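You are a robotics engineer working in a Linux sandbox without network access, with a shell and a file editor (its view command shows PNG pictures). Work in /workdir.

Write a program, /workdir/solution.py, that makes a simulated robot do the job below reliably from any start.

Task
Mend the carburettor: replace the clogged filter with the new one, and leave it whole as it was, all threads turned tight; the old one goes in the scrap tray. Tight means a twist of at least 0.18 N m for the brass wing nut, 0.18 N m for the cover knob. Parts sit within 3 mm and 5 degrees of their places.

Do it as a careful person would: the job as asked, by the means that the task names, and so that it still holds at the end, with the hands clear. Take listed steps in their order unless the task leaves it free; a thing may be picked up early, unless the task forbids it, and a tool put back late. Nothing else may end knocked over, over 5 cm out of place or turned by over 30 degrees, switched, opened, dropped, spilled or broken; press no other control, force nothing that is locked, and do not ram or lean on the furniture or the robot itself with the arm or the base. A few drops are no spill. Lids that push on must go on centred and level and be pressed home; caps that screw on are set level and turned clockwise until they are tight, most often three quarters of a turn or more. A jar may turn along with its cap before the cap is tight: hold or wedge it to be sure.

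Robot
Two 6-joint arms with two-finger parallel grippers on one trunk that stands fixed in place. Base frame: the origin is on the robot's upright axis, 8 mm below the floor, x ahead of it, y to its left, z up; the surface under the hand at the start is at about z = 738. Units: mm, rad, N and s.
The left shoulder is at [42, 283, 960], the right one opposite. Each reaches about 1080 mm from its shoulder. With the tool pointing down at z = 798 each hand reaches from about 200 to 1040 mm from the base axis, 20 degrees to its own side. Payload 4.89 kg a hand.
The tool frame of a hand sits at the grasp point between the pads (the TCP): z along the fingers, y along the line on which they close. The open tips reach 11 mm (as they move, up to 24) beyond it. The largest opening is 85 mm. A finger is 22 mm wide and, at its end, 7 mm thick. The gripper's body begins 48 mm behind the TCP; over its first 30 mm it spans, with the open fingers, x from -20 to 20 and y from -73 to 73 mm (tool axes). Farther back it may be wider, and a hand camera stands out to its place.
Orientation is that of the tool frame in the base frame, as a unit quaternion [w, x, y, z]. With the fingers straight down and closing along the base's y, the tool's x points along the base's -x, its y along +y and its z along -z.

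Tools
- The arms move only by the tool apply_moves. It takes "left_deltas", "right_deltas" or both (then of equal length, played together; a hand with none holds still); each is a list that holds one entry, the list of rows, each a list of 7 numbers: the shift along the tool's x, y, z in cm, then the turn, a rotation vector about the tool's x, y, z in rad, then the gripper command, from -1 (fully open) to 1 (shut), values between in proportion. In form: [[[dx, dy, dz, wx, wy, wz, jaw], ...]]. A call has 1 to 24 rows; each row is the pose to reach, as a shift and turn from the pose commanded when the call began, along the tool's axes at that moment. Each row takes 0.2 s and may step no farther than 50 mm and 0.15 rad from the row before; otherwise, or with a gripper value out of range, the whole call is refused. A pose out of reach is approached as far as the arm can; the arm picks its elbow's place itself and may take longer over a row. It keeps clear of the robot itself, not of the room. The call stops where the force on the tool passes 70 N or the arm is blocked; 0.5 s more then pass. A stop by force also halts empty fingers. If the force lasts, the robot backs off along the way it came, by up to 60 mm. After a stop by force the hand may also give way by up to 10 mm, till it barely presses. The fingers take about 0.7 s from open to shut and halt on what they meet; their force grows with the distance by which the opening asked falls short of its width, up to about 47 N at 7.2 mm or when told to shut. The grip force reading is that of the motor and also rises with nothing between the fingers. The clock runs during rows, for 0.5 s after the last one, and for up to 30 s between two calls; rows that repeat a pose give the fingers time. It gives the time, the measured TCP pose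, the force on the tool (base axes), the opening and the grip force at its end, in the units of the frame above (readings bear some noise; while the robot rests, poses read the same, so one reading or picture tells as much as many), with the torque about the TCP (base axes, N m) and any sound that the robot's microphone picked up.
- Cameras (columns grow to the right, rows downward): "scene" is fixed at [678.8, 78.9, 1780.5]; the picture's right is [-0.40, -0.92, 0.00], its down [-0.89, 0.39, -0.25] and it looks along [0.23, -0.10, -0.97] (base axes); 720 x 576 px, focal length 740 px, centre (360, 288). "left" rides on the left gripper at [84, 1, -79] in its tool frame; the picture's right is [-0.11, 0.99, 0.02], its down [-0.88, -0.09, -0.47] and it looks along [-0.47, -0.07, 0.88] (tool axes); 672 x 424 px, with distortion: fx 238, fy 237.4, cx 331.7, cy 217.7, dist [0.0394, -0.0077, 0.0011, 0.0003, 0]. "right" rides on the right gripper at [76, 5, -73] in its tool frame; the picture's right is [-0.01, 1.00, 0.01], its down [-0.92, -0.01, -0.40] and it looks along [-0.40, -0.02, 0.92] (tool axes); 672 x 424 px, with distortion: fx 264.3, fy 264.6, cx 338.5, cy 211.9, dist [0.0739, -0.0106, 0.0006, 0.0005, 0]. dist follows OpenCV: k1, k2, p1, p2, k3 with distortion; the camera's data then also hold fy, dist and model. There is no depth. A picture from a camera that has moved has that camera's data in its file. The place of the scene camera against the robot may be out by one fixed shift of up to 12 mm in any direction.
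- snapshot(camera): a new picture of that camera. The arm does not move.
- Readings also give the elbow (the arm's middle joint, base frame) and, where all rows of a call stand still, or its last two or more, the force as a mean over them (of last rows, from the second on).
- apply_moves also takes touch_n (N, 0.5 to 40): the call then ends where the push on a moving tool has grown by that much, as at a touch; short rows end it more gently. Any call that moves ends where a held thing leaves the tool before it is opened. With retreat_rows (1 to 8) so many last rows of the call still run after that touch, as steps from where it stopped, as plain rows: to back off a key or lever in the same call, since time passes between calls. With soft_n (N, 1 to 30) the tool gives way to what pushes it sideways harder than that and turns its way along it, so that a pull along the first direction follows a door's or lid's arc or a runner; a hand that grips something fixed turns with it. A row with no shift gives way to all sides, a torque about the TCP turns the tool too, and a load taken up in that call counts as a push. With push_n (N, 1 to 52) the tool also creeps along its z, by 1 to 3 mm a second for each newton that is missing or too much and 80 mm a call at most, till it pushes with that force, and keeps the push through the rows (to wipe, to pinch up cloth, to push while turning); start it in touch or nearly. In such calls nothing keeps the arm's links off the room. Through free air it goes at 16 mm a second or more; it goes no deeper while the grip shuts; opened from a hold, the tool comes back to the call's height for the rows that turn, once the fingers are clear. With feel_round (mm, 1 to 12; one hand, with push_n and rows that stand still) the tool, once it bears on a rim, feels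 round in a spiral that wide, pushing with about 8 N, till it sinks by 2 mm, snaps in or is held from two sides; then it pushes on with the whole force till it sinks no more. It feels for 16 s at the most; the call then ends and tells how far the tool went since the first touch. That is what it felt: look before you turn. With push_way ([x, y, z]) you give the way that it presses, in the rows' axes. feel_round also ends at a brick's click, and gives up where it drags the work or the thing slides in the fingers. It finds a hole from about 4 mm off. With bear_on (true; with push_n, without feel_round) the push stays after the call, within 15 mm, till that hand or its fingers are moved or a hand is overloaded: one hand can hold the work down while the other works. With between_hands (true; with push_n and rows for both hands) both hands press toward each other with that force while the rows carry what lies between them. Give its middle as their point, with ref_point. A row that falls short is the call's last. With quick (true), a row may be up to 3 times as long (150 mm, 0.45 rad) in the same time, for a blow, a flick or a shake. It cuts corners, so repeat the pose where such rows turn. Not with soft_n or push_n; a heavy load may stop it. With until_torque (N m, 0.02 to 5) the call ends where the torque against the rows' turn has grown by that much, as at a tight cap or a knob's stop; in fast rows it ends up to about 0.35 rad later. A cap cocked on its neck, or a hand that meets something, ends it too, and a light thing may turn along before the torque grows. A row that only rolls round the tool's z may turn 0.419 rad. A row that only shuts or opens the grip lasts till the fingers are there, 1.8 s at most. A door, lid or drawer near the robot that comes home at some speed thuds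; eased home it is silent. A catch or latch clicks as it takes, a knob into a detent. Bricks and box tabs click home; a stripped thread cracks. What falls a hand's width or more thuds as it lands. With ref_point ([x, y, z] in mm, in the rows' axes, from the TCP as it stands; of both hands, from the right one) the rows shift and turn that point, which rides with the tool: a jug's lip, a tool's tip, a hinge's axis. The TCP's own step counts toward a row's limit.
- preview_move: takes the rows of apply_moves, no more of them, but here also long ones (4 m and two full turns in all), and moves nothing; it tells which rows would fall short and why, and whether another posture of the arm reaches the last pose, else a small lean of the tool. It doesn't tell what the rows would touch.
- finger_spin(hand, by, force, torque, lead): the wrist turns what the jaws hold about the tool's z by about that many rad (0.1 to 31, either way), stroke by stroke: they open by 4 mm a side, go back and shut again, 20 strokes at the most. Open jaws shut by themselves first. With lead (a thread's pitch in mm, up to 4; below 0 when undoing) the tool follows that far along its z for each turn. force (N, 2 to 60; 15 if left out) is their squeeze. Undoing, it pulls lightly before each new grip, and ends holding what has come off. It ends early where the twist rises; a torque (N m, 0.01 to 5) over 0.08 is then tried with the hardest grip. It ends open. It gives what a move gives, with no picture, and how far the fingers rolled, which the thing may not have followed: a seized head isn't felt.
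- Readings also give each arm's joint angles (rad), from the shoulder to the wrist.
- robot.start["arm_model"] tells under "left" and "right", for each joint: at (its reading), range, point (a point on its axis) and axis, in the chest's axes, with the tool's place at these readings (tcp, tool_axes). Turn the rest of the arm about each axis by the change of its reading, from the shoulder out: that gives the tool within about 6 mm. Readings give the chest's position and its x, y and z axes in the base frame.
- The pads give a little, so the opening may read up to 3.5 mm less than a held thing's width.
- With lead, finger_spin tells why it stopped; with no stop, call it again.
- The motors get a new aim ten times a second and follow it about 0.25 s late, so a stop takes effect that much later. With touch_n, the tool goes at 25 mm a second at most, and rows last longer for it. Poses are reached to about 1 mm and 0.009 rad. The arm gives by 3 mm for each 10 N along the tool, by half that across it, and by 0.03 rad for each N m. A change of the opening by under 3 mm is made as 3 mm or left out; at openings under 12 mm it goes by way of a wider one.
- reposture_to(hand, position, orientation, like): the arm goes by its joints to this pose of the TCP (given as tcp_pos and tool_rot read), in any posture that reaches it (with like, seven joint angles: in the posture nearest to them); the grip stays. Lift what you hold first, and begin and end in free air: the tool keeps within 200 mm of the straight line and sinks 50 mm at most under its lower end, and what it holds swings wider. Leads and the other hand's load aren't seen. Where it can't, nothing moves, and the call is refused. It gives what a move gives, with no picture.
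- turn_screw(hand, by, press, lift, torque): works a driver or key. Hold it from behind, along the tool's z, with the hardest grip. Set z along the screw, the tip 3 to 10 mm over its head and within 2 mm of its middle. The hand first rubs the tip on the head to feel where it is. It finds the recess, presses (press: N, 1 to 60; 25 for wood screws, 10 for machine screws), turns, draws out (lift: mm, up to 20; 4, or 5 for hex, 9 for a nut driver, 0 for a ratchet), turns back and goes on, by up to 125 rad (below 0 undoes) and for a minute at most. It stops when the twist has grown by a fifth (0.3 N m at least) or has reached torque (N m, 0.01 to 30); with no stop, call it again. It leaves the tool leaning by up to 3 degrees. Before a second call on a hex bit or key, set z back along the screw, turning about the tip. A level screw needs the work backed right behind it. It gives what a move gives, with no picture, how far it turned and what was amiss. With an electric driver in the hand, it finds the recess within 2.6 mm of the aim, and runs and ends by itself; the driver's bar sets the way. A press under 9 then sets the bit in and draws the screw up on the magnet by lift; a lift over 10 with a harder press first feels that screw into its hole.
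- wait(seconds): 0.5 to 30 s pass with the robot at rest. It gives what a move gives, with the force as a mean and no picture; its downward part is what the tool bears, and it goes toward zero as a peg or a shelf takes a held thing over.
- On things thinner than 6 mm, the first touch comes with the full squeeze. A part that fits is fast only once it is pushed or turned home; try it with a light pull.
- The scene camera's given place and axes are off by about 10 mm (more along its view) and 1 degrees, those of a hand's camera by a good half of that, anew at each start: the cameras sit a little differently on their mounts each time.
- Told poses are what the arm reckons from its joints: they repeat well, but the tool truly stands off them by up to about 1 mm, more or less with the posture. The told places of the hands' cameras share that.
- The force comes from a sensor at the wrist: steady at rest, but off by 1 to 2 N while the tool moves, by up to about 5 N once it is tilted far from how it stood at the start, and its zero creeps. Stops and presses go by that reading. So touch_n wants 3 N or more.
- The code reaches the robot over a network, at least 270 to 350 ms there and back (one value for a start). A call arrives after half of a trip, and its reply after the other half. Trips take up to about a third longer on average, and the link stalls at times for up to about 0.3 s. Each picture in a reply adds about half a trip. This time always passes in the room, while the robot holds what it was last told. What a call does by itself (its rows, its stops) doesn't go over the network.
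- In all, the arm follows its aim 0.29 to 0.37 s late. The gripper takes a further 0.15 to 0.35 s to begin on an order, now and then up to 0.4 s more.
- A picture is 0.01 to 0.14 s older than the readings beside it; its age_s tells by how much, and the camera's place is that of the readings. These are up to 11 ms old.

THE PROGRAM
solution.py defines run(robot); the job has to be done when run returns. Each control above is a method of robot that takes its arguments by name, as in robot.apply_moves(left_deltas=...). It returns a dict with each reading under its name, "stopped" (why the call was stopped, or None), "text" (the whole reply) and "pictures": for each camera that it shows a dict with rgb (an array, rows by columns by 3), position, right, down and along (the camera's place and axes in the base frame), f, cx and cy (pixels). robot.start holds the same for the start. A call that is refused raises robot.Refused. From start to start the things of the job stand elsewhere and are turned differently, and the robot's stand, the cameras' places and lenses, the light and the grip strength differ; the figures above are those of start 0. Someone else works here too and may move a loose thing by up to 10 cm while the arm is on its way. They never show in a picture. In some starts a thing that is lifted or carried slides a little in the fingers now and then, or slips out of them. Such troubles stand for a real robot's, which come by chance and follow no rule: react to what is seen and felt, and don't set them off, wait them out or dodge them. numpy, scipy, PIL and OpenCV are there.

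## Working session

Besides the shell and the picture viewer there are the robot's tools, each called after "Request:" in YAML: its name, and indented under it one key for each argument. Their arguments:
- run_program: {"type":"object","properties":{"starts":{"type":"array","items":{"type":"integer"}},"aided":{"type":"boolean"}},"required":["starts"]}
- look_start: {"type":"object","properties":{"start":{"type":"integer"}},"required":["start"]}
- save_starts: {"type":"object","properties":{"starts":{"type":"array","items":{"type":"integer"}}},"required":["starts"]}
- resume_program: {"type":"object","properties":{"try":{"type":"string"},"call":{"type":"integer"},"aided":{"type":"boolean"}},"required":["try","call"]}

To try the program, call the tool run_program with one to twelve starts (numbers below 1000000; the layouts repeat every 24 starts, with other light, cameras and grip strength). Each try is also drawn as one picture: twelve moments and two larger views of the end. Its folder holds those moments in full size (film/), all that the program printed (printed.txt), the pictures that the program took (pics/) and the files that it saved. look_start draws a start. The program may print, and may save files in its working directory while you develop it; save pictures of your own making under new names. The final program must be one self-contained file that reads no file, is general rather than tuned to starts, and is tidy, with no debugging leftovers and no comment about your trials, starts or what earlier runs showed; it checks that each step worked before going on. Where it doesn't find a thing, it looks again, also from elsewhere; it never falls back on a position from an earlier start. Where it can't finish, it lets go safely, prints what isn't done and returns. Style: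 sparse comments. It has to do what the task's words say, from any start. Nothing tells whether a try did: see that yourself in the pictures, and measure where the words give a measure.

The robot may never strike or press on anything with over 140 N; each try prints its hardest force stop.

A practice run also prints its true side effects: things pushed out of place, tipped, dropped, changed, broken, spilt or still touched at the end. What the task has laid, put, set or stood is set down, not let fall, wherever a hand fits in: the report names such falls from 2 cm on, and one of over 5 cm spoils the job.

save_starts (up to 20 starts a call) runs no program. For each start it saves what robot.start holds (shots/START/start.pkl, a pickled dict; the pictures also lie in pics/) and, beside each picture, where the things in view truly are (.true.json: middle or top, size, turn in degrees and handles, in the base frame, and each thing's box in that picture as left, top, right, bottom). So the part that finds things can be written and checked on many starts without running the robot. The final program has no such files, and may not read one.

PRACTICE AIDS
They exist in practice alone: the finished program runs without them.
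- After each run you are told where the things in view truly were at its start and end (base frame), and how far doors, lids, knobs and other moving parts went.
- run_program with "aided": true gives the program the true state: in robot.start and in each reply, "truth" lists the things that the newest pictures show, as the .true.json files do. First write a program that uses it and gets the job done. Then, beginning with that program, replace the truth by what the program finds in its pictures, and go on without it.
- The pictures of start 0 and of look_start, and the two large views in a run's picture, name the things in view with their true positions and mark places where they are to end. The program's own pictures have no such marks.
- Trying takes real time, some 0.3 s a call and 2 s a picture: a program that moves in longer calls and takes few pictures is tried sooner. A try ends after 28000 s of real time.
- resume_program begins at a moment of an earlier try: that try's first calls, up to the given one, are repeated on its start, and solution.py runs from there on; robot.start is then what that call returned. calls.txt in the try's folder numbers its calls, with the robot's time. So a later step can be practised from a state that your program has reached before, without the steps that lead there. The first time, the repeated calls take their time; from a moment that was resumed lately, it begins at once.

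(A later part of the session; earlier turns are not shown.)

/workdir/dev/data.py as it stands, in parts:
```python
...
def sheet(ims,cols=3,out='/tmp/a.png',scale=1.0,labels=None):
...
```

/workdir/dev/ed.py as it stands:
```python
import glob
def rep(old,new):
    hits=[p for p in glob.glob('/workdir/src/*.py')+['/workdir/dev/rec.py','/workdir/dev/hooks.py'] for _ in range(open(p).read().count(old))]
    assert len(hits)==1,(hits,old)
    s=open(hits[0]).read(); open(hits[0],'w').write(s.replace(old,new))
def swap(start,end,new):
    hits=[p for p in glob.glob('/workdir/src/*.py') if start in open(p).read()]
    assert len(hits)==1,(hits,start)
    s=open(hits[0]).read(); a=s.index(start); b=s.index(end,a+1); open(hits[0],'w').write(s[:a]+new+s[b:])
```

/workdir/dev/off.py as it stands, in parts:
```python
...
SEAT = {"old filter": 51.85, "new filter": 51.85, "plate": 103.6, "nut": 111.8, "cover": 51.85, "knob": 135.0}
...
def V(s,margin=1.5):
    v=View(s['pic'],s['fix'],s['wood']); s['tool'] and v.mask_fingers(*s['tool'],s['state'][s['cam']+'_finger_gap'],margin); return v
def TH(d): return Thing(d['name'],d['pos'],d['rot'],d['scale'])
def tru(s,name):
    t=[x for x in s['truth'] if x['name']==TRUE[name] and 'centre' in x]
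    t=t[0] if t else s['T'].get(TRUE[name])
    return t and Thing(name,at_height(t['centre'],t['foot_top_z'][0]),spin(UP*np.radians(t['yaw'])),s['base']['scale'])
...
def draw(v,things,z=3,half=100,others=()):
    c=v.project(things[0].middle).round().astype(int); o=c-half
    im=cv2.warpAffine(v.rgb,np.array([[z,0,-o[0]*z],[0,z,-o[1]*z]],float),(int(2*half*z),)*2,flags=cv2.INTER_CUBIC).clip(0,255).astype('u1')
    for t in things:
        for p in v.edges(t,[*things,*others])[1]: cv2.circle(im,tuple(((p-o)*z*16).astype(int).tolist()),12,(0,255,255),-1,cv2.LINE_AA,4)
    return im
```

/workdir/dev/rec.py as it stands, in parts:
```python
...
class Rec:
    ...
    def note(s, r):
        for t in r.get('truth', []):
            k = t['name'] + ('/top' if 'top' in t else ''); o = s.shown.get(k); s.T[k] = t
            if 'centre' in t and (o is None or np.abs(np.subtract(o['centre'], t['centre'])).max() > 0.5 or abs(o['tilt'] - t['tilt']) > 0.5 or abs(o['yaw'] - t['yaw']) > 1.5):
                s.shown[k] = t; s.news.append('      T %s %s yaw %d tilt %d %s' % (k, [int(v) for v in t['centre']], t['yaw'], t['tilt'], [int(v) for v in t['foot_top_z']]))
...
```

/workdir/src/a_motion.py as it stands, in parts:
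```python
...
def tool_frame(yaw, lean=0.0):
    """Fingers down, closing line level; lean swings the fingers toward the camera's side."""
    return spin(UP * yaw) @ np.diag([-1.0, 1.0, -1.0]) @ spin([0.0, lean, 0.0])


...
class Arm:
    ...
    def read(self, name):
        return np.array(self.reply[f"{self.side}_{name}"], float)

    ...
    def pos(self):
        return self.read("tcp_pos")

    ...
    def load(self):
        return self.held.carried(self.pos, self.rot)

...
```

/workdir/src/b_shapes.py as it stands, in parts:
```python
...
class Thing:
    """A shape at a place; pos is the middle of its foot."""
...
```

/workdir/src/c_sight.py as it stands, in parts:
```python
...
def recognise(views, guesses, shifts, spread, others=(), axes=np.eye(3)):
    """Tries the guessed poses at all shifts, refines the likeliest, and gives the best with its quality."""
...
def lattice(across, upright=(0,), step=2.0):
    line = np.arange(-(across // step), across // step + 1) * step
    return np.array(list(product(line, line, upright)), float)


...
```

```bash
cd /workdir && python - <<'E'
exec(open('dev/ed.py').read())
rep("if 'centre' in t and (o is None","if all(x in t for x in ('centre', 'yaw', 'tilt', 'foot_top_z')) and (o is None")
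E
python dev/sum.py 026; for d in runs/026_*; do echo $d; grep -n TROUBLE $d/log.txt | cut -c1-220; done; cat dev/data.py
```

```text
026_start10 fil(-1,1,t0,z0) pla(-1,0,t0,z0) nut(0,0,t0,z0) cov(0,0,t0,z0) kno(0,0,t0,z0) carb(4,5,y-2) covyaw 2 tw [(8, 0.43, 0.48), (9, 0.39, 0.5)] holds 4 low 12 tr 1
026_start22 fil(0,1,t0,z0) pla(0,0,t0,z-1) nut(0,0,t0,z0) cov(-1,-1,t0,z0) kno(0,0,t0,z-1) carb(1,1,y0) covyaw 0 tw [(13, 0.48, 0.51), (22, 0.32, 0.34), (22, 0.31, 0.34), (22, 0.28, 0.3), (22, 0.31, 0.34), (22, 0.29, 0.32), (23, 0.31, 0.32), (22, 0.29, 0.32), (23, 0.29, 0.34), (23, 0.33, 0.38)] holds 4 low 15 tr 3
026_start49 fil(0,0,t0,z0) pla(0,0,t0,z1) nut(0,0,t0,z0) cov(0,0,t0,z0) kno(0,0,t0,z0) carb(1,0,y0) covyaw -148 tw [(14, 0.48, 0.51), (9, 0.44, 0.53)] holds 4 low 14 tr 5
026_start51 fil(1,0,t0,z0) pla(1,0,t0,z-1) nut(0,0,t0,z-1) cov(0,0,t0,z0) kno(0,0,t0,z0) carb(0,-2,y-2) covyaw -6 tw [(14, 0.42, 0.48), (6, 0.38, 0.43)] holds 4 low 12 tr 2
026_start52 tw [] holds 2 low 5 tr 3
026_start54 fil(1,0,t0,z0) pla(0,0,t0,z0) nut(0,0,t0,z1) cov(0,0,t0,z0) kno(0,0,t0,z1) carb(-1,1,y0) covyaw 0 tw [(6, 0.43, 0.52), (10, 0.5, 0.51)] holds 4 low 12 tr 1
026_start55 fil(0,-1,t0,z0) pla(0,-1,t0,z0) nut(0,0,t0,z0) cov(1,-1,t0,z0) kno(0,0,t0,z0) carb(0,0,y0) covyaw -1 tw [(10, 0.4, 0.5), (7, 0.42, 0.62)] holds 4 low 18 tr 7
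026_start56 tw [] holds 2 low 7 tr 8
026_start61 fil(0,0,t0,z0) pla(0,-1,t0,z1) nut(0,0,t0,z0) cov(0,0,t0,z0) kno(0,0,t0,z1) carb(0,0,y0) covyaw 0 tw [(14, 0.41, 0.43), (7, 0.4, 0.49)] holds 4 low 10 tr 1
026_start62 fil(0,1,t0,z0) pla(1,0,t0,z1) nut(0,0,t0,z0) cov(0,0,t0,z0) kno(0,0,t0,z0) carb(0,0,y0) covyaw 0 tw [(14, 0.37, 0.42), (12, 0.52, 0.56)] holds 4 low 14 tr 1
026_start63 fil(0,1,t0,z0) pla(0,0,t0,z0) nut(0,0,t0,z1) cov(0,0,t0,z0) kno(0,0,t0,z0) carb(0,0,y0) covyaw -1 tw [(5, 0.4, 0.41), (7, 0.49, 0.54)] holds 4 low 10 tr 1
026_start67 fil(0,0,t0,z0) pla(0,0,t0,z-1) nut(0,0,t0,z0) cov(0,0,t0,z0) kno(0,0,t0,z-1) carb(0,0,y0) covyaw 0 tw [(13, 0.36, 0.49), (5, 0.4, 0.44)] holds 4 low 10 tr 0
runs/026_start10
491:TROUBLE Trouble the new filter is not where it was in ['put_back(new filter)', 'put_on(new filter)', 'pick(new filter [920.03 173.52 872.41])', 'approach(left new filter [920.03 173.52 872.41])', 'locate(left new fil
runs/026_start22
513:TROUBLE Trouble the new filter has shifted in the fingers in ['put_back(new filter)', 'put_on(new filter)', 'inspect(left)']
619:TROUBLE Trouble the plate is not where it was in ['put_back(plate)', 'put_on(plate)', 'pick(plate [881.68 230.54 866.54])', 'approach(left plate [881.68 230.54 866.54])', 'locate(left plate)']
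983:TROUBLE Trouble the cover is not where it was in ['put_back(cover)', 'take_off(cover)', 'pick(cover)', 'approach(left cover None)', 'locate(left cover)']
runs/026_start49
567:TROUBLE Trouble the plate slipped out of the fingers in ['put_back(plate)', 'put_on(plate)']
637:TROUBLE Trouble the plate has moved in ['put_back(plate)', 'put_on(plate)', 'pick(plate)', 'approach(left plate None)']
752:TROUBLE Trouble the plate slipped out of the fingers in ['put_back(plate)', 'put_on(plate)', 'park(right)', 'lower(right 737.00)']
805:TROUBLE Trouble the plate slipped out of the fingers in ['put_back(plate)', 'put_on(plate)', 'park(right)']
1147:TROUBLE Trouble the cover slipped out of the fingers in ['put_back(cover)', 'put_on(cover)']
runs/026_start51
597:TROUBLE Trouble the plate is not where it was in ['put_back(plate)', 'locate(right plate)']
811:TROUBLE Trouble the cover is not where it was in ['put_back(cover)', 'put_on(cover)', 'pick(cover [781.24 -37.13 881.04])', 'approach(right cover [781.24 -37.13 881.04])', 'locate(right cover)']
runs/026_start52
464:TROUBLE Trouble the new filter is not where it was in ['put_back(new filter)', 'put_on(new filter)', 'pick(new filter [826.45  28.14 869.07])', 'approach(left new filter [826.45  28.14 869.07])', 'locate(left new fil
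511:TROUBLE Trouble the new filter slipped out of the fingers in ['put_back(new filter)', 'put_on(new filter)']
608:TROUBLE KeyError 'yaw' in ['search(new filter)', 'examine(new filter [ 840.   -750.    804.79])']
runs/026_start54
790:TROUBLE Trouble the cover did not sit in its place in ['put_back(cover)']
runs/026_start55
512:TROUBLE Trouble the new filter has shifted in the fingers in ['put_back(new filter)', 'put_on(new filter)', 'inspect(left)']
595:TROUBLE Trouble the new filter has shifted in the fingers in ['put_back(new filter)', 'put_on(new filter)', 'inspect(left)']
649:TROUBLE Trouble the new filter is not where it was in ['put_back(new filter)', 'put_on(new filter)', 'pick(new filter [831.89 183.52 870.5 ])', 'approach(left new filter [831.89 183.52 870.5 ])', 'locate(left new fil
776:TROUBLE Trouble the plate has shifted in the fingers in ['put_back(plate)', 'put_on(plate)', 'inspect(left)']
831:TROUBLE Trouble the fingers did not get round the plate in ['put_back(plate)', 'put_on(plate)', 'pick(plate)', 'approach(right plate None)']
876:TROUBLE Trouble the fingers did not get round the plate in ['put_back(plate)', 'put_on(plate)', 'pick(plate)', 'approach(right plate None)']
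1303:TROUBLE Trouble the cover did not sit in its place in ['put_back(cover)']
runs/026_start56
448:TROUBLE Trouble the old filter is not where it was in ['scrap(old filter)', 'pick(old filter [ 921.   -117.    742.21])', 'approach(right old filter [ 921.   -117.    742.21])', 'locate(right old filter)']
670:TROUBLE Trouble the nut slipped out of the fingers in ['put_back(nut)', 'put_on(nut)']
763:TROUBLE Trouble the fingers did not close on the nut in ['put_back(nut)', 'put_on(nut)', 'pick(nut)']
912:TROUBLE Trouble no hand gets at the nut in ['put_back(nut)', 'put_on(nut)', 'pick(nut)']
986:TROUBLE Trouble no hand gets at the nut in ['put_back(nut)', 'put_on(nut)', 'pick(nut)']
1065:TROUBLE Trouble the nut is not where it was in ['put_back(nut)', 'put_on(nut)', 'pick(nut)', 'approach(left nut None)', 'locate(left nut)']
1140:TROUBLE Trouble no hand gets at the nut in ['put_back(nut)', 'put_on(nut)', 'pick(nut)']
1213:TROUBLE Trouble no hand gets at the nut in ['put_back(nut)', 'put_on(nut)', 'pick(nut)']
runs/026_start61
833:TROUBLE Trouble the knob is not where it was in ['put_back(knob)', 'put_on(knob)', 'pick(knob [822.66 156.71 878.6 ])', 'approach(left knob [822.66 156.71 878.6 ])', 'locate(left knob)']
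runs/026_start62
807:TROUBLE Trouble the cover did not sit in its place in ['put_back(cover)']
runs/026_start63
208:TROUBLE Trouble the cover is not where it was in ['take_off(cover)', 'park(right)', 'locate(right cover)']
runs/026_start67
import pickle, glob, cv2, numpy as np
def load(d):
    S=pickle.load(open(d+'/shots.pkl','rb'))
    for s in S: s['pic']['rgb']=cv2.imdecode(s['pic'].pop('png'),1); s['dir']=d
    return S
def sheet(ims,cols=3,out='/tmp/a.png',scale=1.0,labels=None):
    ims=[cv2.resize(np.ascontiguousarray(i),None,fx=scale,fy=scale,interpolation=cv2.INTER_AREA if scale<1 else cv2.INTER_CUBIC) for i in ims]
    h=max(i.shape[0] for i in ims); w=max(i.shape[1] for i in ims)
    W=np.zeros((h*((len(ims)+cols-1)//cols),w*min(cols,len(ims)),3),'u1')
    for j,i in enumerate(ims):
        if i.ndim==2: i=np.dstack([i]*3)
        if labels: i=cv2.putText(i.copy(),str(labels[j]),(3,14),0,0.5,(0,255,255),1)
        W[(j//cols)*h:(j//cols)*h+i.shape[0],(j%cols)*w:(j%cols)*w+i.shape[1]]=i
    cv2.imwrite(out,W[...,::-1])
```

```bash
cd /workdir && grep -n "^> \|^>> " runs/026_start22/log.txt | tail -22; sed -n 1090,1150p runs/026_start22/log.txt | cut -c1-200
```

```text
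606:> put_back(plate)
607:>> put_on(plate)
620:> free_hands()
623:> search(plate)
624:>> examine(plate [713.54 277.63 736.32])
633:>> examine(plate [765.48 351.58 737.76])
648:> put_back(plate)
649:>> put_on(plate)
731:> put_back(nut)
732:>> put_on(nut)
765:>> screw_on(nut)
892:> put_back(cover)
893:>> put_on(cover)
970:>> take_off(cover)
984:> free_hands()
986:> search(cover)
987:>> examine(cover [881.81 230.83 812.94])
1006:> put_back(cover)
1012:> put_back(knob)
1013:>> put_on(knob)
1052:>> screw_on(knob)
1424:> free_hands()
      T cover knob [882, 231, 870] yaw -45 tilt 0 [861, 878]
   #552 snap left screw_on(knob) locate(left knob) (shot 116)
  refine (<base [881.9 230.6 732.3] tilt 0.00 yaw 1.31> 0.78)
= match((v116) <knob [881.9 230.6 860. ] tilt 0.00 yaw 0.00>) (<knob [881.9 230.7 860. ] tilt 0.00 yaw 0.26> 0.97)
= locate(left knob) <knob [881.9 230.7 860. ] tilt 0.00 yaw 0.26>
   #553 t1073 l  n1 [ 0.1  -0.44  0.84  0.    0.    0.   -0.04]  p [882.2, 230.5, 886.6] q6 2.403 F [0.1, -0.2, 0.9] M [0.06, 0.01, 0.02] g 43.9 0.1 
   #554 t1078 l  n14 [0.   0.   0.81 0.   0.   5.1  0.42] {'until_torque': 0.15} p [881.9, 230.6, 885.4] q6 -2.697 F [-2.7, -1.7, 1.1] M [-0.04, 0.05, 0.06] g 30.2 18.0 
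      T cover knob [882, 231, 869] yaw 23 tilt 0 [860, 877]
   #555 t1082 l  n14 [ 0.    0.    0.    0.    0.   -5.1  -0.04]  p [881.7, 230.4, 885.5] q6 2.402 F [-0.3, -0.1, 1.1] M [0.01, -0.06, 0.03] g 44.3 0.1 
   #556 t1086 l  n14 [0.   0.   0.81 0.   0.   5.1  0.42] {'until_torque': 0.15} p [882.1, 230.6, 884.9] q6 -2.698 F [2.0, 1.9, 2.4] M [-0.18, -0.06, 0.05] g 29.5 17.2 
      T cover knob [882, 230, 868] yaw 94 tilt 0 [859, 877]
   #557 t1090 l  n14 [ 0.    0.    0.    0.    0.   -5.1  -0.04]  p [882.2, 230.2, 884.2] q6 2.398 F [0.2, -0.5, 1.0] M [0.06, 0.04, 0.02] g 43.6 0.1 
      T cover knob [882, 231, 868] yaw 94 tilt 0 [859, 877]
   #558 t1095 l  n14 [0.   0.   0.81 0.   0.   5.1  0.42] {'until_torque': 0.15} p [882.0, 230.6, 884.0] q6 -2.702 F [2.4, 0.8, 1.0] M [-0.04, -0.08, 0.04] g 29.9 17.7 
      T cover knob [882, 231, 867] yaw 161 tilt 0 [859, 876]
   #559 t1099 l  n14 [ 0.    0.    0.    0.    0.   -5.1  -0.04]  p [882.2, 230.8, 883.8] q6 2.403 F [-0.6, 0.3, 1.5] M [-0.03, -0.08, 0.04] g 43.9 0.1 
   #560 snap left screw_on(knob) locate(left knob) (shot 117)
  refine (<base [881.9 230.5 732.3] tilt 0.00 yaw 1.31> 0.79)
= match((v117) <knob [881.9 230.5 857.5] tilt 0.00 yaw 0.00>) (<knob [881.9 230.7 857.8] tilt 0.00 yaw 0.73> 0.86)
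= locate(left knob) <knob [881.9 230.7 857.8] tilt 0.00 yaw 0.73>
   #561 t1106 l  n22 [0.   0.   0.81 0.   0.   5.1  0.42] {'until_torque': 0.15} p [881.8, 230.3, 883.0] q6 -2.702 F [3.2, 1.0, 0.8] M [-0.18, 0.04, 0.07] g 30.2 18.2 
      T cover knob [882, 231, 866] yaw -131 tilt 0 [858, 875]
   #562 t1110 l  n14 [ 0.    0.    0.    0.    0.   -5.1  -0.04]  p [881.8, 230.1, 883.1] q6 2.4 F [-0.1, 0.3, 0.6] M [-0.05, -0.04, 0.02] g 44.3 0.0 
   #563 t1116 l  n22 [0.   0.   0.81 0.   0.   5.1  0.42] {'until_torque': 0.15} p [881.6, 230.4, 882.2] q6 -2.704 F [0.6, -1.9, 0.0] M [-0.13, 0.0, 0.03] g 29.9 16.7 
      T cover knob [882, 231, 866] yaw -61 tilt 0 [857, 874]
   #564 t1120 l  n14 [ 0.    0.    0.    0.    0.   -5.1  -0.04]  p [881.4, 230.1, 882.3] q6 2.403 F [-0.3, -0.4, 0.9] M [0.05, -0.03, 0.02] g 44.3 0.0 
   #565 t1126 l  n22 [0.   0.   0.81 0.   0.   5.1  0.42] {'until_torque': 0.15} p [882.0, 230.6, 881.7] q6 -1.6 F [1.3, 0.7, 0.5] M [0.04, -0.06, -0.18] g 29.5 17.9 ['stopped in row 19 (left hand): t
      T cover knob [882, 231, 865] yaw 70 tilt 0 [856, 874]
>>> tighten(left knob)
   #566 t1128 l  n8 [ 0.    0.    0.   -0.    0.   -2.6  -0.04]  p [882.2, 230.5, 882.0] q6 1.005 F [-0.4, -0.5, 1.0] M [0.08, -0.06, 0.03] g 43.6 0.1 
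   #567 snap left tighten(left knob) locate(left knob) (shot 118)
  refine (<base [882.6 230.6 732.3] tilt 0.00 yaw 1.31> 0.78)
= match((v118) <knob [882.6 230.6 856.1] tilt 0.00 yaw 0.00>) (<knob [882.3 230.8 855.4] tilt 0.00 yaw 0.18> 0.65)
= locate(left knob) <knob [882.3 230.8 855.4] tilt 0.00 yaw 0.18>
   #568 t1131 l  n1 [0.   0.   0.   0.   0.   0.   0.42]  p [881.8, 230.2, 881.7] q6 1.002 F [-2.03, -0.34, 1.52] M [-0.04, -0.09, 0.06] g 29.5 18.0 
   #569 t1132 l  n1 [ 0.    0.    0.    0.   -0.    0.08  0.42]  p [881.8, 230.3, 881.7] q6 0.932 F [-0.5, -2.9, 1.9] M [-0.03, 0.01, 0.3] g 29.5 17.8 
      T cover knob [882, 231, 865] yaw 67 tilt 0 [856, 874]
   #570 t1134 l  n1 [ 0.    0.    0.   -0.    0.    0.08  0.42]  p [881.7, 230.2, 881.7] q6 0.859 F [-1.6, 1.1, 2.0] M [0.03, 0.04, 0.32] g 29.5 18.2 
      T cover knob [882, 231, 865] yaw 63 tilt 0 [856, 874]
   #571 t1135 l  n1 [ 0.    0.    0.   -0.   -0.    0.08  0.42]  p [881.9, 230.4, 881.6] q6 0.773 F [-2.0, 2.1, 2.1] M [-0.02, 0.1, 0.3] g 29.9 19.2 
   #572 t1136 l  n1 [ 0.    0.    0.   -0.   -0.    0.08  0.42]  p [881.8, 230.3, 881.5] q6 0.696 F [-2.5, 1.7, 2.8] M [0.04, 0.08, 0.25] g 30.2 19.8 
   #573 t1137 l  n1 [0.   0.   0.   0.   0.   0.08 0.42]  p [881.7, 230.3, 881.4] q6 0.614 F [-2.7, 1.9, 0.5] M [-0.06, -0.1, 0.21] g 30.2 20.2 
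      T cover knob [882, 231, 865] yaw 61 tilt 0 [856, 874]
   #574 t1138 l  n1 [0.   0.   0.   0.   0.   0.08 0.42]  p [881.7, 230.3, 881.5] q6 0.534 F [-1.9, 0.9, 0.3] M [0.22, 0.02, 0.09] g 30.2 20.6 
   #575 t1139 l  n1 [ 0.    0.    0.   -0.   -0.    0.08  0.42]  p [881.7, 230.4, 881.5] q6 0.452 F [-0.4, 2.2, 1.3] M [0.1, 0.07, 0.1] g 29.9 19.4 
   #576 t1140 l  n1 [0.   0.   0.   0.   0.   0.08 0.42]  p [881.6, 230.4, 881.6] q6 0.375 F [-2.4, 2.4, 0.9] M [-0.02, -0.02, 0.16] g 29.5 17.9 
   #577 t1142 l  n1 [ 0.    0.    0.   -0.   -0.    0.08  0.42]  p [881.7, 230.5, 881.6] q6 0.298 F [-2.0, 2.3, 1.7] M [0.06, 0.01, 0.34] g 29.5 17.6 
   #578 t1143 l  n1 [ 0.    0.    0.    0.   -0.    0.08  0.42]  p [882.0, 230.6, 881.5] q6 0.216 F [-1.7, 2.6, 0.6] M [-0.05, -0.04, 0.26] g 29.9 18.6 
   #579 t1144 l  n1 [ 0.    0.    0.    0.   -0.    0.08  0.42]  p [881.9, 230.5, 881.6] q6 0.136 F [-1.4, 2.5, 0.6] M [0.07, 0.09, 0.24] g 30.2 19.2 
   #580 t1145 l  n1 [ 0.    0.    0.   -0.    0.    0.08  0.42]  p [882.0, 230.5, 881.5] q6 0.054 F [1.5, 1.6, 1.1] M [0.05, -0.04, 0.13] g 30.2 19.7 
   #581 t1146 l  n1 [ 0.    0.    0.    0.   -0.    0.08  0.42]  p [881.5, 230.7, 881.6] q6 -0.028 F [-1.2, 1.7, 1.6] M [0.07, 0.07, 0.12] g 30.2 19.3 
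   #582 t1147 l  n1 [ 0.    0.    0.   -0.   -0.    0.08  0.42]  p [881.9, 230.6, 881.6] q6 -0.112 F [0.1, 2.8, 1.4] M [0.07, 0.05, 0.05] g 29.9 17.2 
   #583 t1148 l  n1 [ 0.    0.    0.    0.   -0.    0.08  0.42]  p [882.1, 230.5, 881.5] q6 -0.182 F [1.3, 1.2, 0.8] M [0.05, -0.08, 0.26] g 29.2 18.4 
   #584 t1150 l  n1 [ 0.    0.    0.   -0.   -0.    0.08  0.42]  p [881.5, 231.0, 881.5] q6 -0.265 F [0.1, 2.3, 0.3] M [-0.1, 0.12, 0.3] g 29.9 18.5 
   #585 t1151 l  n1 [ 0.    0.    0.   -0.   -0.    0.08  0.42]  p [882.0, 230.8, 881.5] q6 -0.342 F [0.6, 2.3, 1.1] M [0.03, -0.05, 0.26] g 30.2 19.3 
   #586 t1152 l  n1 [ 0.    0.    0.    0.   -0.    0.08  0.42]  p [882.2, 230.8, 881.4] q6 -0.428 F [2.2, 2.0, 1.2] M [-0.03, 0.03, 0.21] g 30.2 21.1 
   #587 t1153 l  n1 [ 0.    0.    0.    0.   -0.    0.08  0.42]  p [882.6, 230.5, 881.5] q6 -0.506 F [0.4, 1.9, 0.5] M [0.02, -0.01, 0.15] g 30.2 20.2 
   #588 t1154 l  n1 [ 0.    0.    0.   -0.    0.    0.08  0.42]  p [882.2, 230.7, 881.4] q6 -0.586 F [2.3, 1.1, 1.0] M [0.05, 0.0, 0.1] g 29.9 19.5 
= tighten(left knob) False
   #589 t1158 l  n9 [ 0.    0.    0.    0.   -0.   -2.99 -0.04]  p [882.0, 230.8, 881.1] q6 2.393 F [-0.3, 0.3, 0.8] M [-0.04, -0.06, 0.0] g 43.9 0.0 
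   #590 snap left screw_on(knob) locate(left knob) (shot 119)
```

```bash
cd /workdir && for s in 54 55 62 22; do echo == $s; n=$(grep -n "^>> take_off(cover" runs/026_start$s/log.txt | tail -1 | cut -d: -f1); sed -n "$((n-14)),$((n))p" runs/026_start$s/log.txt | cut -c1-190; done
```

```text
== 54
      T air filter cover [830, 99, 833] yaw -37 tilt 0 [795, 871]
   #391 t811 l  n1 [-0.78 -0.31  1.31  0.    0.    0.    0.12]  p [825.1, 102.1, 877.2] q6 2.69 F [-1.6, -0.9, -1.0] M [0.11, -0.24, 0.09] g 43.2 55.3 
      T air filter cover [830, 100, 832] yaw -37 tilt 0 [794, 869]
   #392 t812 l  n1 [-0.32  0.45  1.48  0.    0.    0.    0.12]  p [824.9, 101.1, 876.1] q6 2.691 F [-1.9, -1.2, -0.7] M [0.18, -0.27, 0.13] g 43.2 55.2 
      T air filter cover [830, 99, 830] yaw -37 tilt 0 [793, 868]
   #393 t815 l  n9 [-9.96  0.   27.28  0.    0.    0.    0.12] {'touch_n': 3.5} p [824.5, 101.4, 852.7] q6 2.691 F [-2.2, -0.6, -0.4] M [0.09, -0.31, 0.13] g 43.2 55.6 ["stopped in row 9 (le
      T air filter cover [830, 99, 807] yaw -37 tilt 0 [770, 845]
= lower(left 768.36) -4.36
   #394 t816 l  n1 [ 0.    0.    0.    0.    0.    0.   -0.44]  p [824.5, 101.3, 852.7] q6 2.691 F [-2.2, -0.67, -0.74] M [0.11, -0.36, 0.13] g 60.7 0.1 
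   #395 t818 l  n1 [ 10.29   0.   -28.18   0.     0.     0.    -0.44]  p [824.7, 101.6, 882.9] q6 2.691 F [-1.8, -1.9, -1.7] M [0.22, -0.31, 0.14] g 60.7 0.0 
   #396 snap left put_back(cover) locate(left cover) (shot 81)
  refine (<base [828.4  99.  721.4] tilt 0.00 yaw 2.50> 0.96)
= match((v81) <cover [828.4  99.  764.8] tilt 0.00 yaw 0.00>) (<cover [828.9  97.6 765. ] tilt 0.02 yaw 0.07> 0.59)
= locate(left cover) <cover [828.9  97.6 765. ] tilt 0.02 yaw 0.07>
>> take_off(cover)
== 55
   #662 t1262 l  n1 [-0.83 -0.56  1.3   0.    0.    0.    0.02]  p [829.8, 185.6, 892.7] q6 2.686 F [-0.1, 1.1, -1.1] M [-0.14, -0.06, -0.04] g 47.2 53.9 ['hardest press of base, trunk or ar
      T air filter cover [833, 183, 842] yaw -64 tilt 0 [801, 884]
   #663 t1263 l  n1 [-0.19  0.31  1.53  0.    0.    0.    0.02]  p [829.9, 185.5, 891.6] q6 2.686 F [0.0, 1.0, -1.3] M [-0.12, -0.05, -0.04] g 47.2 54.3 ['hardest press of base, trunk or arm
      T air filter cover [833, 183, 841] yaw -64 tilt 0 [800, 883]
   #664 t1266 l  n8 [-9.27  0.   25.39  0.    0.    0.    0.02] {'touch_n': 3.5} p [829.0, 185.5, 868.3] q6 2.686 F [1.1, 2.0, 0.5] M [-0.21, 0.13, -0.09] g 47.2 54.3 ['hardest press of base
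      T air filter cover [832, 183, 818] yaw -65 tilt 0 [777, 859]
= lower(left 777.66) -6.27
   #665 t1268 l  n1 [ 0.    0.    0.    0.    0.    0.   -0.53]  p [829.8, 184.8, 868.3] q6 2.688 F [0.73, 1.75, -0.33] M [-0.19, 0.11, -0.08] g 64.8 0.1 ['hardest press of base, trunk or ar
      T air filter cover [833, 184, 818] yaw -65 tilt 0 [777, 859]
   #666 t1269 l  n1 [ 10.29   0.   -28.18   0.     0.     0.    -0.53]  p [829.5, 185.0, 897.7] q6 2.688 F [0.7, 1.6, -1.1] M [-0.21, 0.04, -0.11] g 65.2 0.0 ['hardest press of base, trunk o
   #667 snap left put_back(cover) locate(left cover) (shot 130)
  refine (<base [832.1 183.6 726.5] tilt 0.00 yaw 2.02> 0.99)
= match((v130) <cover [832.1 183.6 772.5] tilt 0.00 yaw 0.00>) (<cover [831.3 182.3 772.6] tilt 0.01 yaw 0.02> 0.71)
= locate(left cover) <cover [831.3 182.3 772.6] tilt 0.01 yaw 0.02>
>> take_off(cover)
== 62
      T air filter cover [865, 185, 844] yaw -65 tilt 0 [803, 885]
   #406 t807 l  n1 [-0.21  0.06  1.52  0.    0.    0.    0.04]  p [862.8, 188.0, 892.7] q6 2.686 F [0.2, 0.1, 0.3] M [0.0, 0.04, -0.01] g 46.8 17.0 
      T air filter cover [866, 185, 843] yaw -65 tilt 0 [802, 883]
   #407 t808 l  n1 [-1.16  0.57  1.17  0.    0.    0.    0.04]  p [861.7, 187.9, 890.7] q6 2.686 F [-0.2, 0.5, 0.4] M [-0.03, -0.02, -0.03] g 46.8 17.5 
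      T air filter cover [865, 185, 840] yaw -65 tilt 0 [800, 881]
   #408 t811 l  n8 [-9.52  0.   26.09  0.    0.    0.    0.04] {'touch_n': 3.5} p [860.9, 188.1, 867.0] q6 2.686 F [0.7, 0.1, 0.9] M [0.04, 0.06, -0.04] g 46.8 16.7 ["stopped in row 8 (left 
      T air filter cover [864, 186, 817] yaw -65 tilt 0 [776, 858]
= lower(left 777.81) -5.93
   #409 t812 l  n1 [ 0.    0.    0.    0.    0.    0.   -0.51]  p [860.9, 188.1, 867.0] q6 2.686 F [0.63, 0.14, 0.58] M [0.0, 0.05, -0.04] g 63.9 0.1 
   #410 t814 l  n1 [ 10.29   0.   -28.18   0.     0.     0.    -0.51]  p [861.1, 188.1, 897.1] q6 2.686 F [0.3, -0.4, -0.2] M [0.07, -0.01, -0.02] g 63.9 0.1 
   #411 snap left put_back(cover) locate(left cover) (shot 81)
  refine (<base [864.4 186.3 727.5] tilt 0.00 yaw 2.01> 0.98)
= match((v81) <cover [864.4 186.3 772.5] tilt 0.00 yaw 0.00>) (<cover [864.4 185.7 773.1] tilt 0.00 yaw 0.02> 0.59)
= locate(left cover) <cover [864.4 185.7 773.1] tilt 0.00 yaw 0.02>
>> take_off(cover)
== 22
   #493 snap left put_on(cover) inspect(left) (shot 102)
  refine (<cover [882.9 229.8 785.8] tilt 0.02 yaw 0.20> 0.75)
  refine (<base [881.8 230.7 732.3] tilt 0.00 yaw 1.31> 0.97)
   #494 t965 l  n6 [0.  0.  0.  0.  0.  0.  0.1] {'push_n': 8, 'push_way': [-0.34289780745545134, -0.0, 0.9393727128473789], 'feel_round': 4} p [877.1, 232.8, 864.9] q6 2.672 F [-2.52, 2.21,
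      T air filter cover [881, 230, 818] yaw -105 tilt 0 [780, 857]
   #495 t967 l  n1 [-1.13  0.02  2.98 -0.01  0.   -0.    0.1 ] {'touch_n': 3.5} p [877.4, 233.3, 865.1] q6 2.672 F [-0.7, 1.9, 0.9] M [-0.13, -0.19, -0.03] g 42.8 17.6 ["stopped in row 1 (le
      T air filter cover [882, 230, 818] yaw -105 tilt 0 [780, 857]
= lower(left 779.98) -6.53
   #496 t968 l  n1 [ 0.    0.    0.    0.    0.    0.   -0.45]  p [876.9, 232.5, 865.1] q6 2.674 F [-0.59, 1.34, 0.36] M [-0.08, -0.07, -0.03] g 62.3 0.1 
   #497 t970 l  n1 [ 10.61   0.   -28.06   0.     0.     0.    -0.45]  p [877.2, 232.3, 895.1] q6 2.674 F [-0.6, 0.9, 0.0] M [-0.1, -0.08, 0.0] g 62.3 0.0 
   #498 snap left put_back(cover) locate(left cover) (shot 103)
  refine (<base [882.1 230.5 732.3] tilt 0.00 yaw 1.31> 0.98)
= match((v103) <cover [882.1 230.5 774.6] tilt 0.00 yaw 0.00>) (<cover [881.9 230.2 775.1] tilt 0.01 yaw -0.00> 0.54)
= locate(left cover) <cover [881.9 230.2 775.1] tilt 0.01 yaw -0.00>
>> take_off(cover)
```

```bash
cd /workdir && cat > dev/evins.py <<'E'
exec(open('/workdir/dev/off.py').read())
import sys
names=sys.argv[2].split(',')
ims=[];lab=[]
for d in sorted(glob.glob('runs/%s_*'%sys.argv[1])):
    S=load(d)
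    for k,s in enumerate(S):
        if s.get('held') and 'inspect' in s['tag'] and s['held']['name'] in names:
            v=V(s); h=TH(s['held']); t=tru(s,h.name); b=TH(s['base']); body=Thing('body',b.pos,scale=b.scale)
            yaw=np.arctan2(-s['tool'][1][0,1],s['tool'][1][1,1])
            f,q=recognise([v],[h],lattice(0,np.arange(-12,2)),[1,0.3,3,0.01,0.03,0.2],[body],tool_frame(yaw))
            F=tool_frame(yaw)*[1,1,-1]
            print(d[-7:],k,h.name,'over seat %.0f'%(t.pos[2]-b.pos[2]-SEAT[h.name]*b.scale),'prior-true',((h.middle-t.middle)@F).round(1),'found-true',((f.middle-t.middle)@F).round(1),'tilt %.2f q %.2f'%(f.tilt,q))
            ims.append(draw(v,[f],z=1.2,half=160,others=[body])); lab.append('%s %d'%(d[-2:],k))
sheet(ims[:20],5,labels=lab[:20])
E
python dev/evins.py 026 cover
```

```text
start10 83 cover over seat 104 prior-true [-1.   0.6  0.2] found-true [-0.7  0.5 -3.4] tilt 0.01 q 0.75
start10 84 cover over seat 28 prior-true [ 0.3  0.6 -3.7] found-true [-0.3  0.5 -2.2] tilt 0.01 q 0.67
start10 85 cover over seat 11 prior-true [ 0.6  0.7 -1.9] found-true [ 0.2  0.9 -0.6] tilt 0.01 q 0.90
start10 86 cover over seat 6 prior-true [ 0.1  0.2 -1.2] found-true [ 0.   0.4 -0.9] tilt 0.01 q 0.87
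start22 99 cover over seat 101 prior-true [-1.1 -0.5 -0.9] found-true [-0.7 -0.3 -4. ] tilt 0.01 q 0.73
start22 100 cover over seat 27 prior-true [-0.2 -0.2 -3.3] found-true [-0.6 -0.2 -4.8] tilt 0.02 q 0.76
start22 101 cover over seat 11 prior-true [-1.2 -0.6 -4.6] found-true [-1.1 -0.5 -4.9] tilt 0.02 q 0.43
start22 102 cover over seat 11 prior-true [-1. -0. -5.] found-true [-0.8  0.2 -5. ] tilt 0.02 q 0.56
start49 137 cover over seat 100 prior-true [-0.6  0.4 -0.8] found-true [-0.5  0.2 -0.3] tilt 0.00 q 0.87
start49 138 cover over seat 25 prior-true [ 0.1  0.6 -1.2] found-true [-0.1  0.3 -0.7] tilt 0.00 q 0.94
start51 94 cover over seat 107 prior-true [-0.6  0.3 -0.5] found-true [-0.5  0.4  0. ] tilt 0.01 q 0.86
start51 95 cover over seat 24 prior-true [-0.3  0.4 -0.4] found-true [-0.4  0.4  0.2] tilt 0.02 q 0.94Traceback (most recent call last):
  File "/workdir/dev/evins.py", line 6, in <module>
    S=load(d)
  File "/workdir/dev/data.py", line 3, in load
    S=pickle.load(open(d+'/shots.pkl','rb'))
                  ~~~~^^^^^^^^^^^^^^^^^^^^^
FileNotFoundError: [Errno 2] No such file or directory: 'runs/026_start52/shots.pkl'
```

View /tmp/a.png

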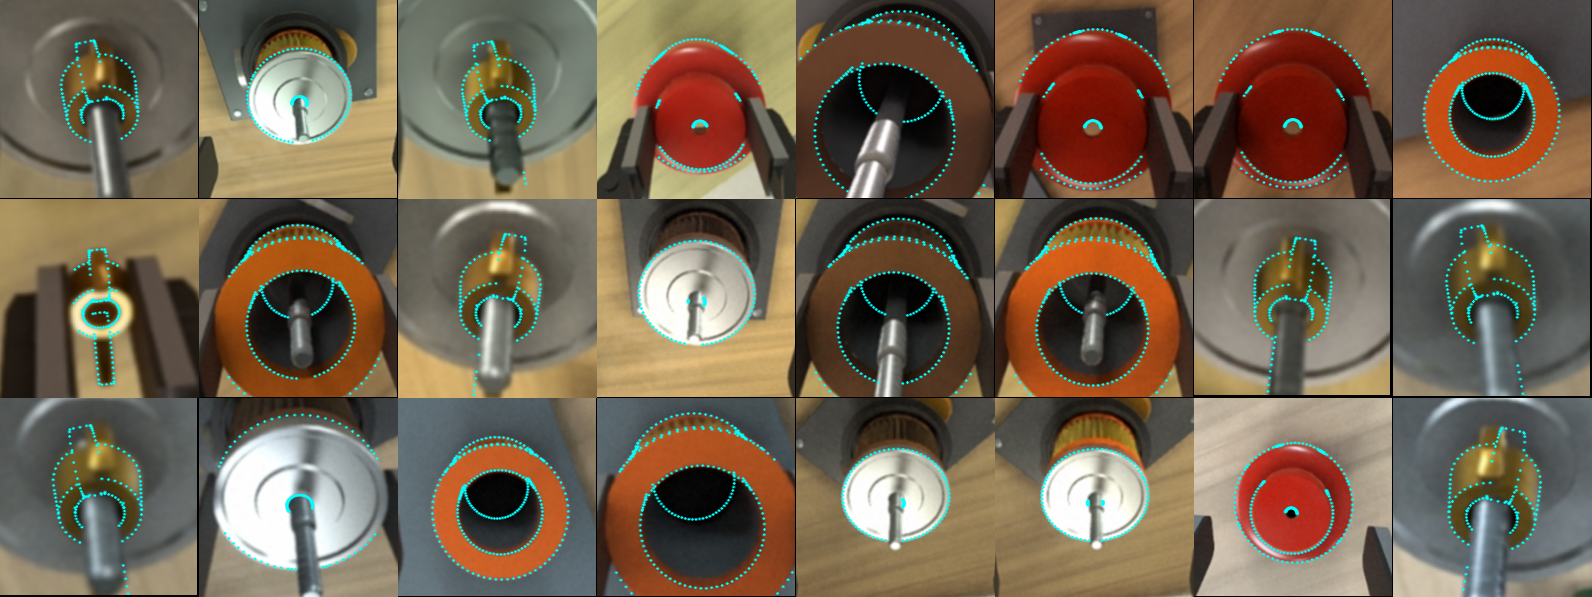

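```bash
cd /workdir && sed -i "s#for d in sorted(glob.glob('runs/%s_\*'%sys.argv\[1\])):#for d in [x[:-10] for x in sorted(glob.glob('runs/%s_*/shots.pkl'%sys.argv[1]))]:#" dev/evins.py && python dev/evins.py 026 cover | tail -n +13
```

```text
start54 79 cover over seat 101 prior-true [-0.2  1.7 -2.1] found-true [-0.3  1.4 -4.6] tilt 0.02 q 0.48
start54 80 cover over seat 29 prior-true [-0.6  1.8 -4.8] found-true [-0.2  1.3 -4.3] tilt 0.02 q 0.65
start54 90 cover over seat 101 prior-true [-0.4  1.  -2. ] found-true [-0.1  0.7 -4.8] tilt 0.01 q 0.64
start54 91 cover over seat 29 prior-true [-1.1  1.6 -4.1] found-true [-1.2  1.3 -4.6] tilt 0.02 q 0.28
start55 128 cover over seat 107 prior-true [-0.   0.1  0.2] found-true [ 0.1  0.3 -2.9] tilt 0.03 q 0.60
start55 129 cover over seat 26 prior-true [-0.6 -0.3 -2.5] found-true [-1.  -0.2 -3.1] tilt 0.03 q 0.76
start55 139 cover over seat 105 prior-true [-0.8 -0.3  0.6] found-true [-0.6  0.  -1.8] tilt 0.01 q 0.70
start55 140 cover over seat 26 prior-true [ 0.3  0.1 -2.4] found-true [-0.4  0.2 -3.5] tilt 0.03 q 0.73
start55 141 cover over seat 10 prior-true [-0.9  0.  -3.7] found-true [-0.9  0.2 -3.6] tilt 0.03 q 0.76
start61 83 cover over seat 107 prior-true [-1.6  0.2 -1.9] found-true [-0.7  0.2 -0.8] tilt 0.01 q 0.86
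start61 84 cover over seat 24 prior-true [ 0.1  0.5 -0.5] found-true [-0.4  0.2 -0.1] tilt 0.00 q 0.76
start62 79 cover over seat 105 prior-true [ 0.4 -0.5  0.6] found-true [-0.2 -0.5 -2.1] tilt 0.01 q 0.84
start62 80 cover over seat 26 prior-true [-0.3 -0.3 -2.2] found-true [-0.3 -0.2 -2.9] tilt 0.02 q 0.54
start62 90 cover over seat 103 prior-true [-0.6 -0.2  0.5] found-true [-0.4 -0.2 -2.3] tilt 0.02 q 0.81
start62 91 cover over seat 27 prior-true [ 0.4 -0.2 -2.9] found-true [ 0.3 -0.2 -1.3] tilt 0.01 q 0.71
start62 92 cover over seat 9 prior-true [-0.1 -0.5 -2.6] found-true [ 0.  -0.4 -0.8] tilt 0.01 q 0.68
start63 82 cover over seat 111 prior-true [ 0.2 -0.4  0.2] found-true [ 0.3 -0.3  0.2] tilt 0.00 q 0.92
start63 83 cover over seat 24 prior-true [ 0.  -0.4 -0.1] found-true [-0.1 -0.6  0.5] tilt 0.02 q 0.98
start67 78 cover over seat 102 prior-true [ 0.  -0.6  1. ] found-true [-0.  -0.5  1. ] tilt 0.00 q 0.97
start67 79 cover over seat 23 prior-true [0.6 0.2 0.1] found-true [0.3 0.1 0.1] tilt 0.00 q 1.00
```

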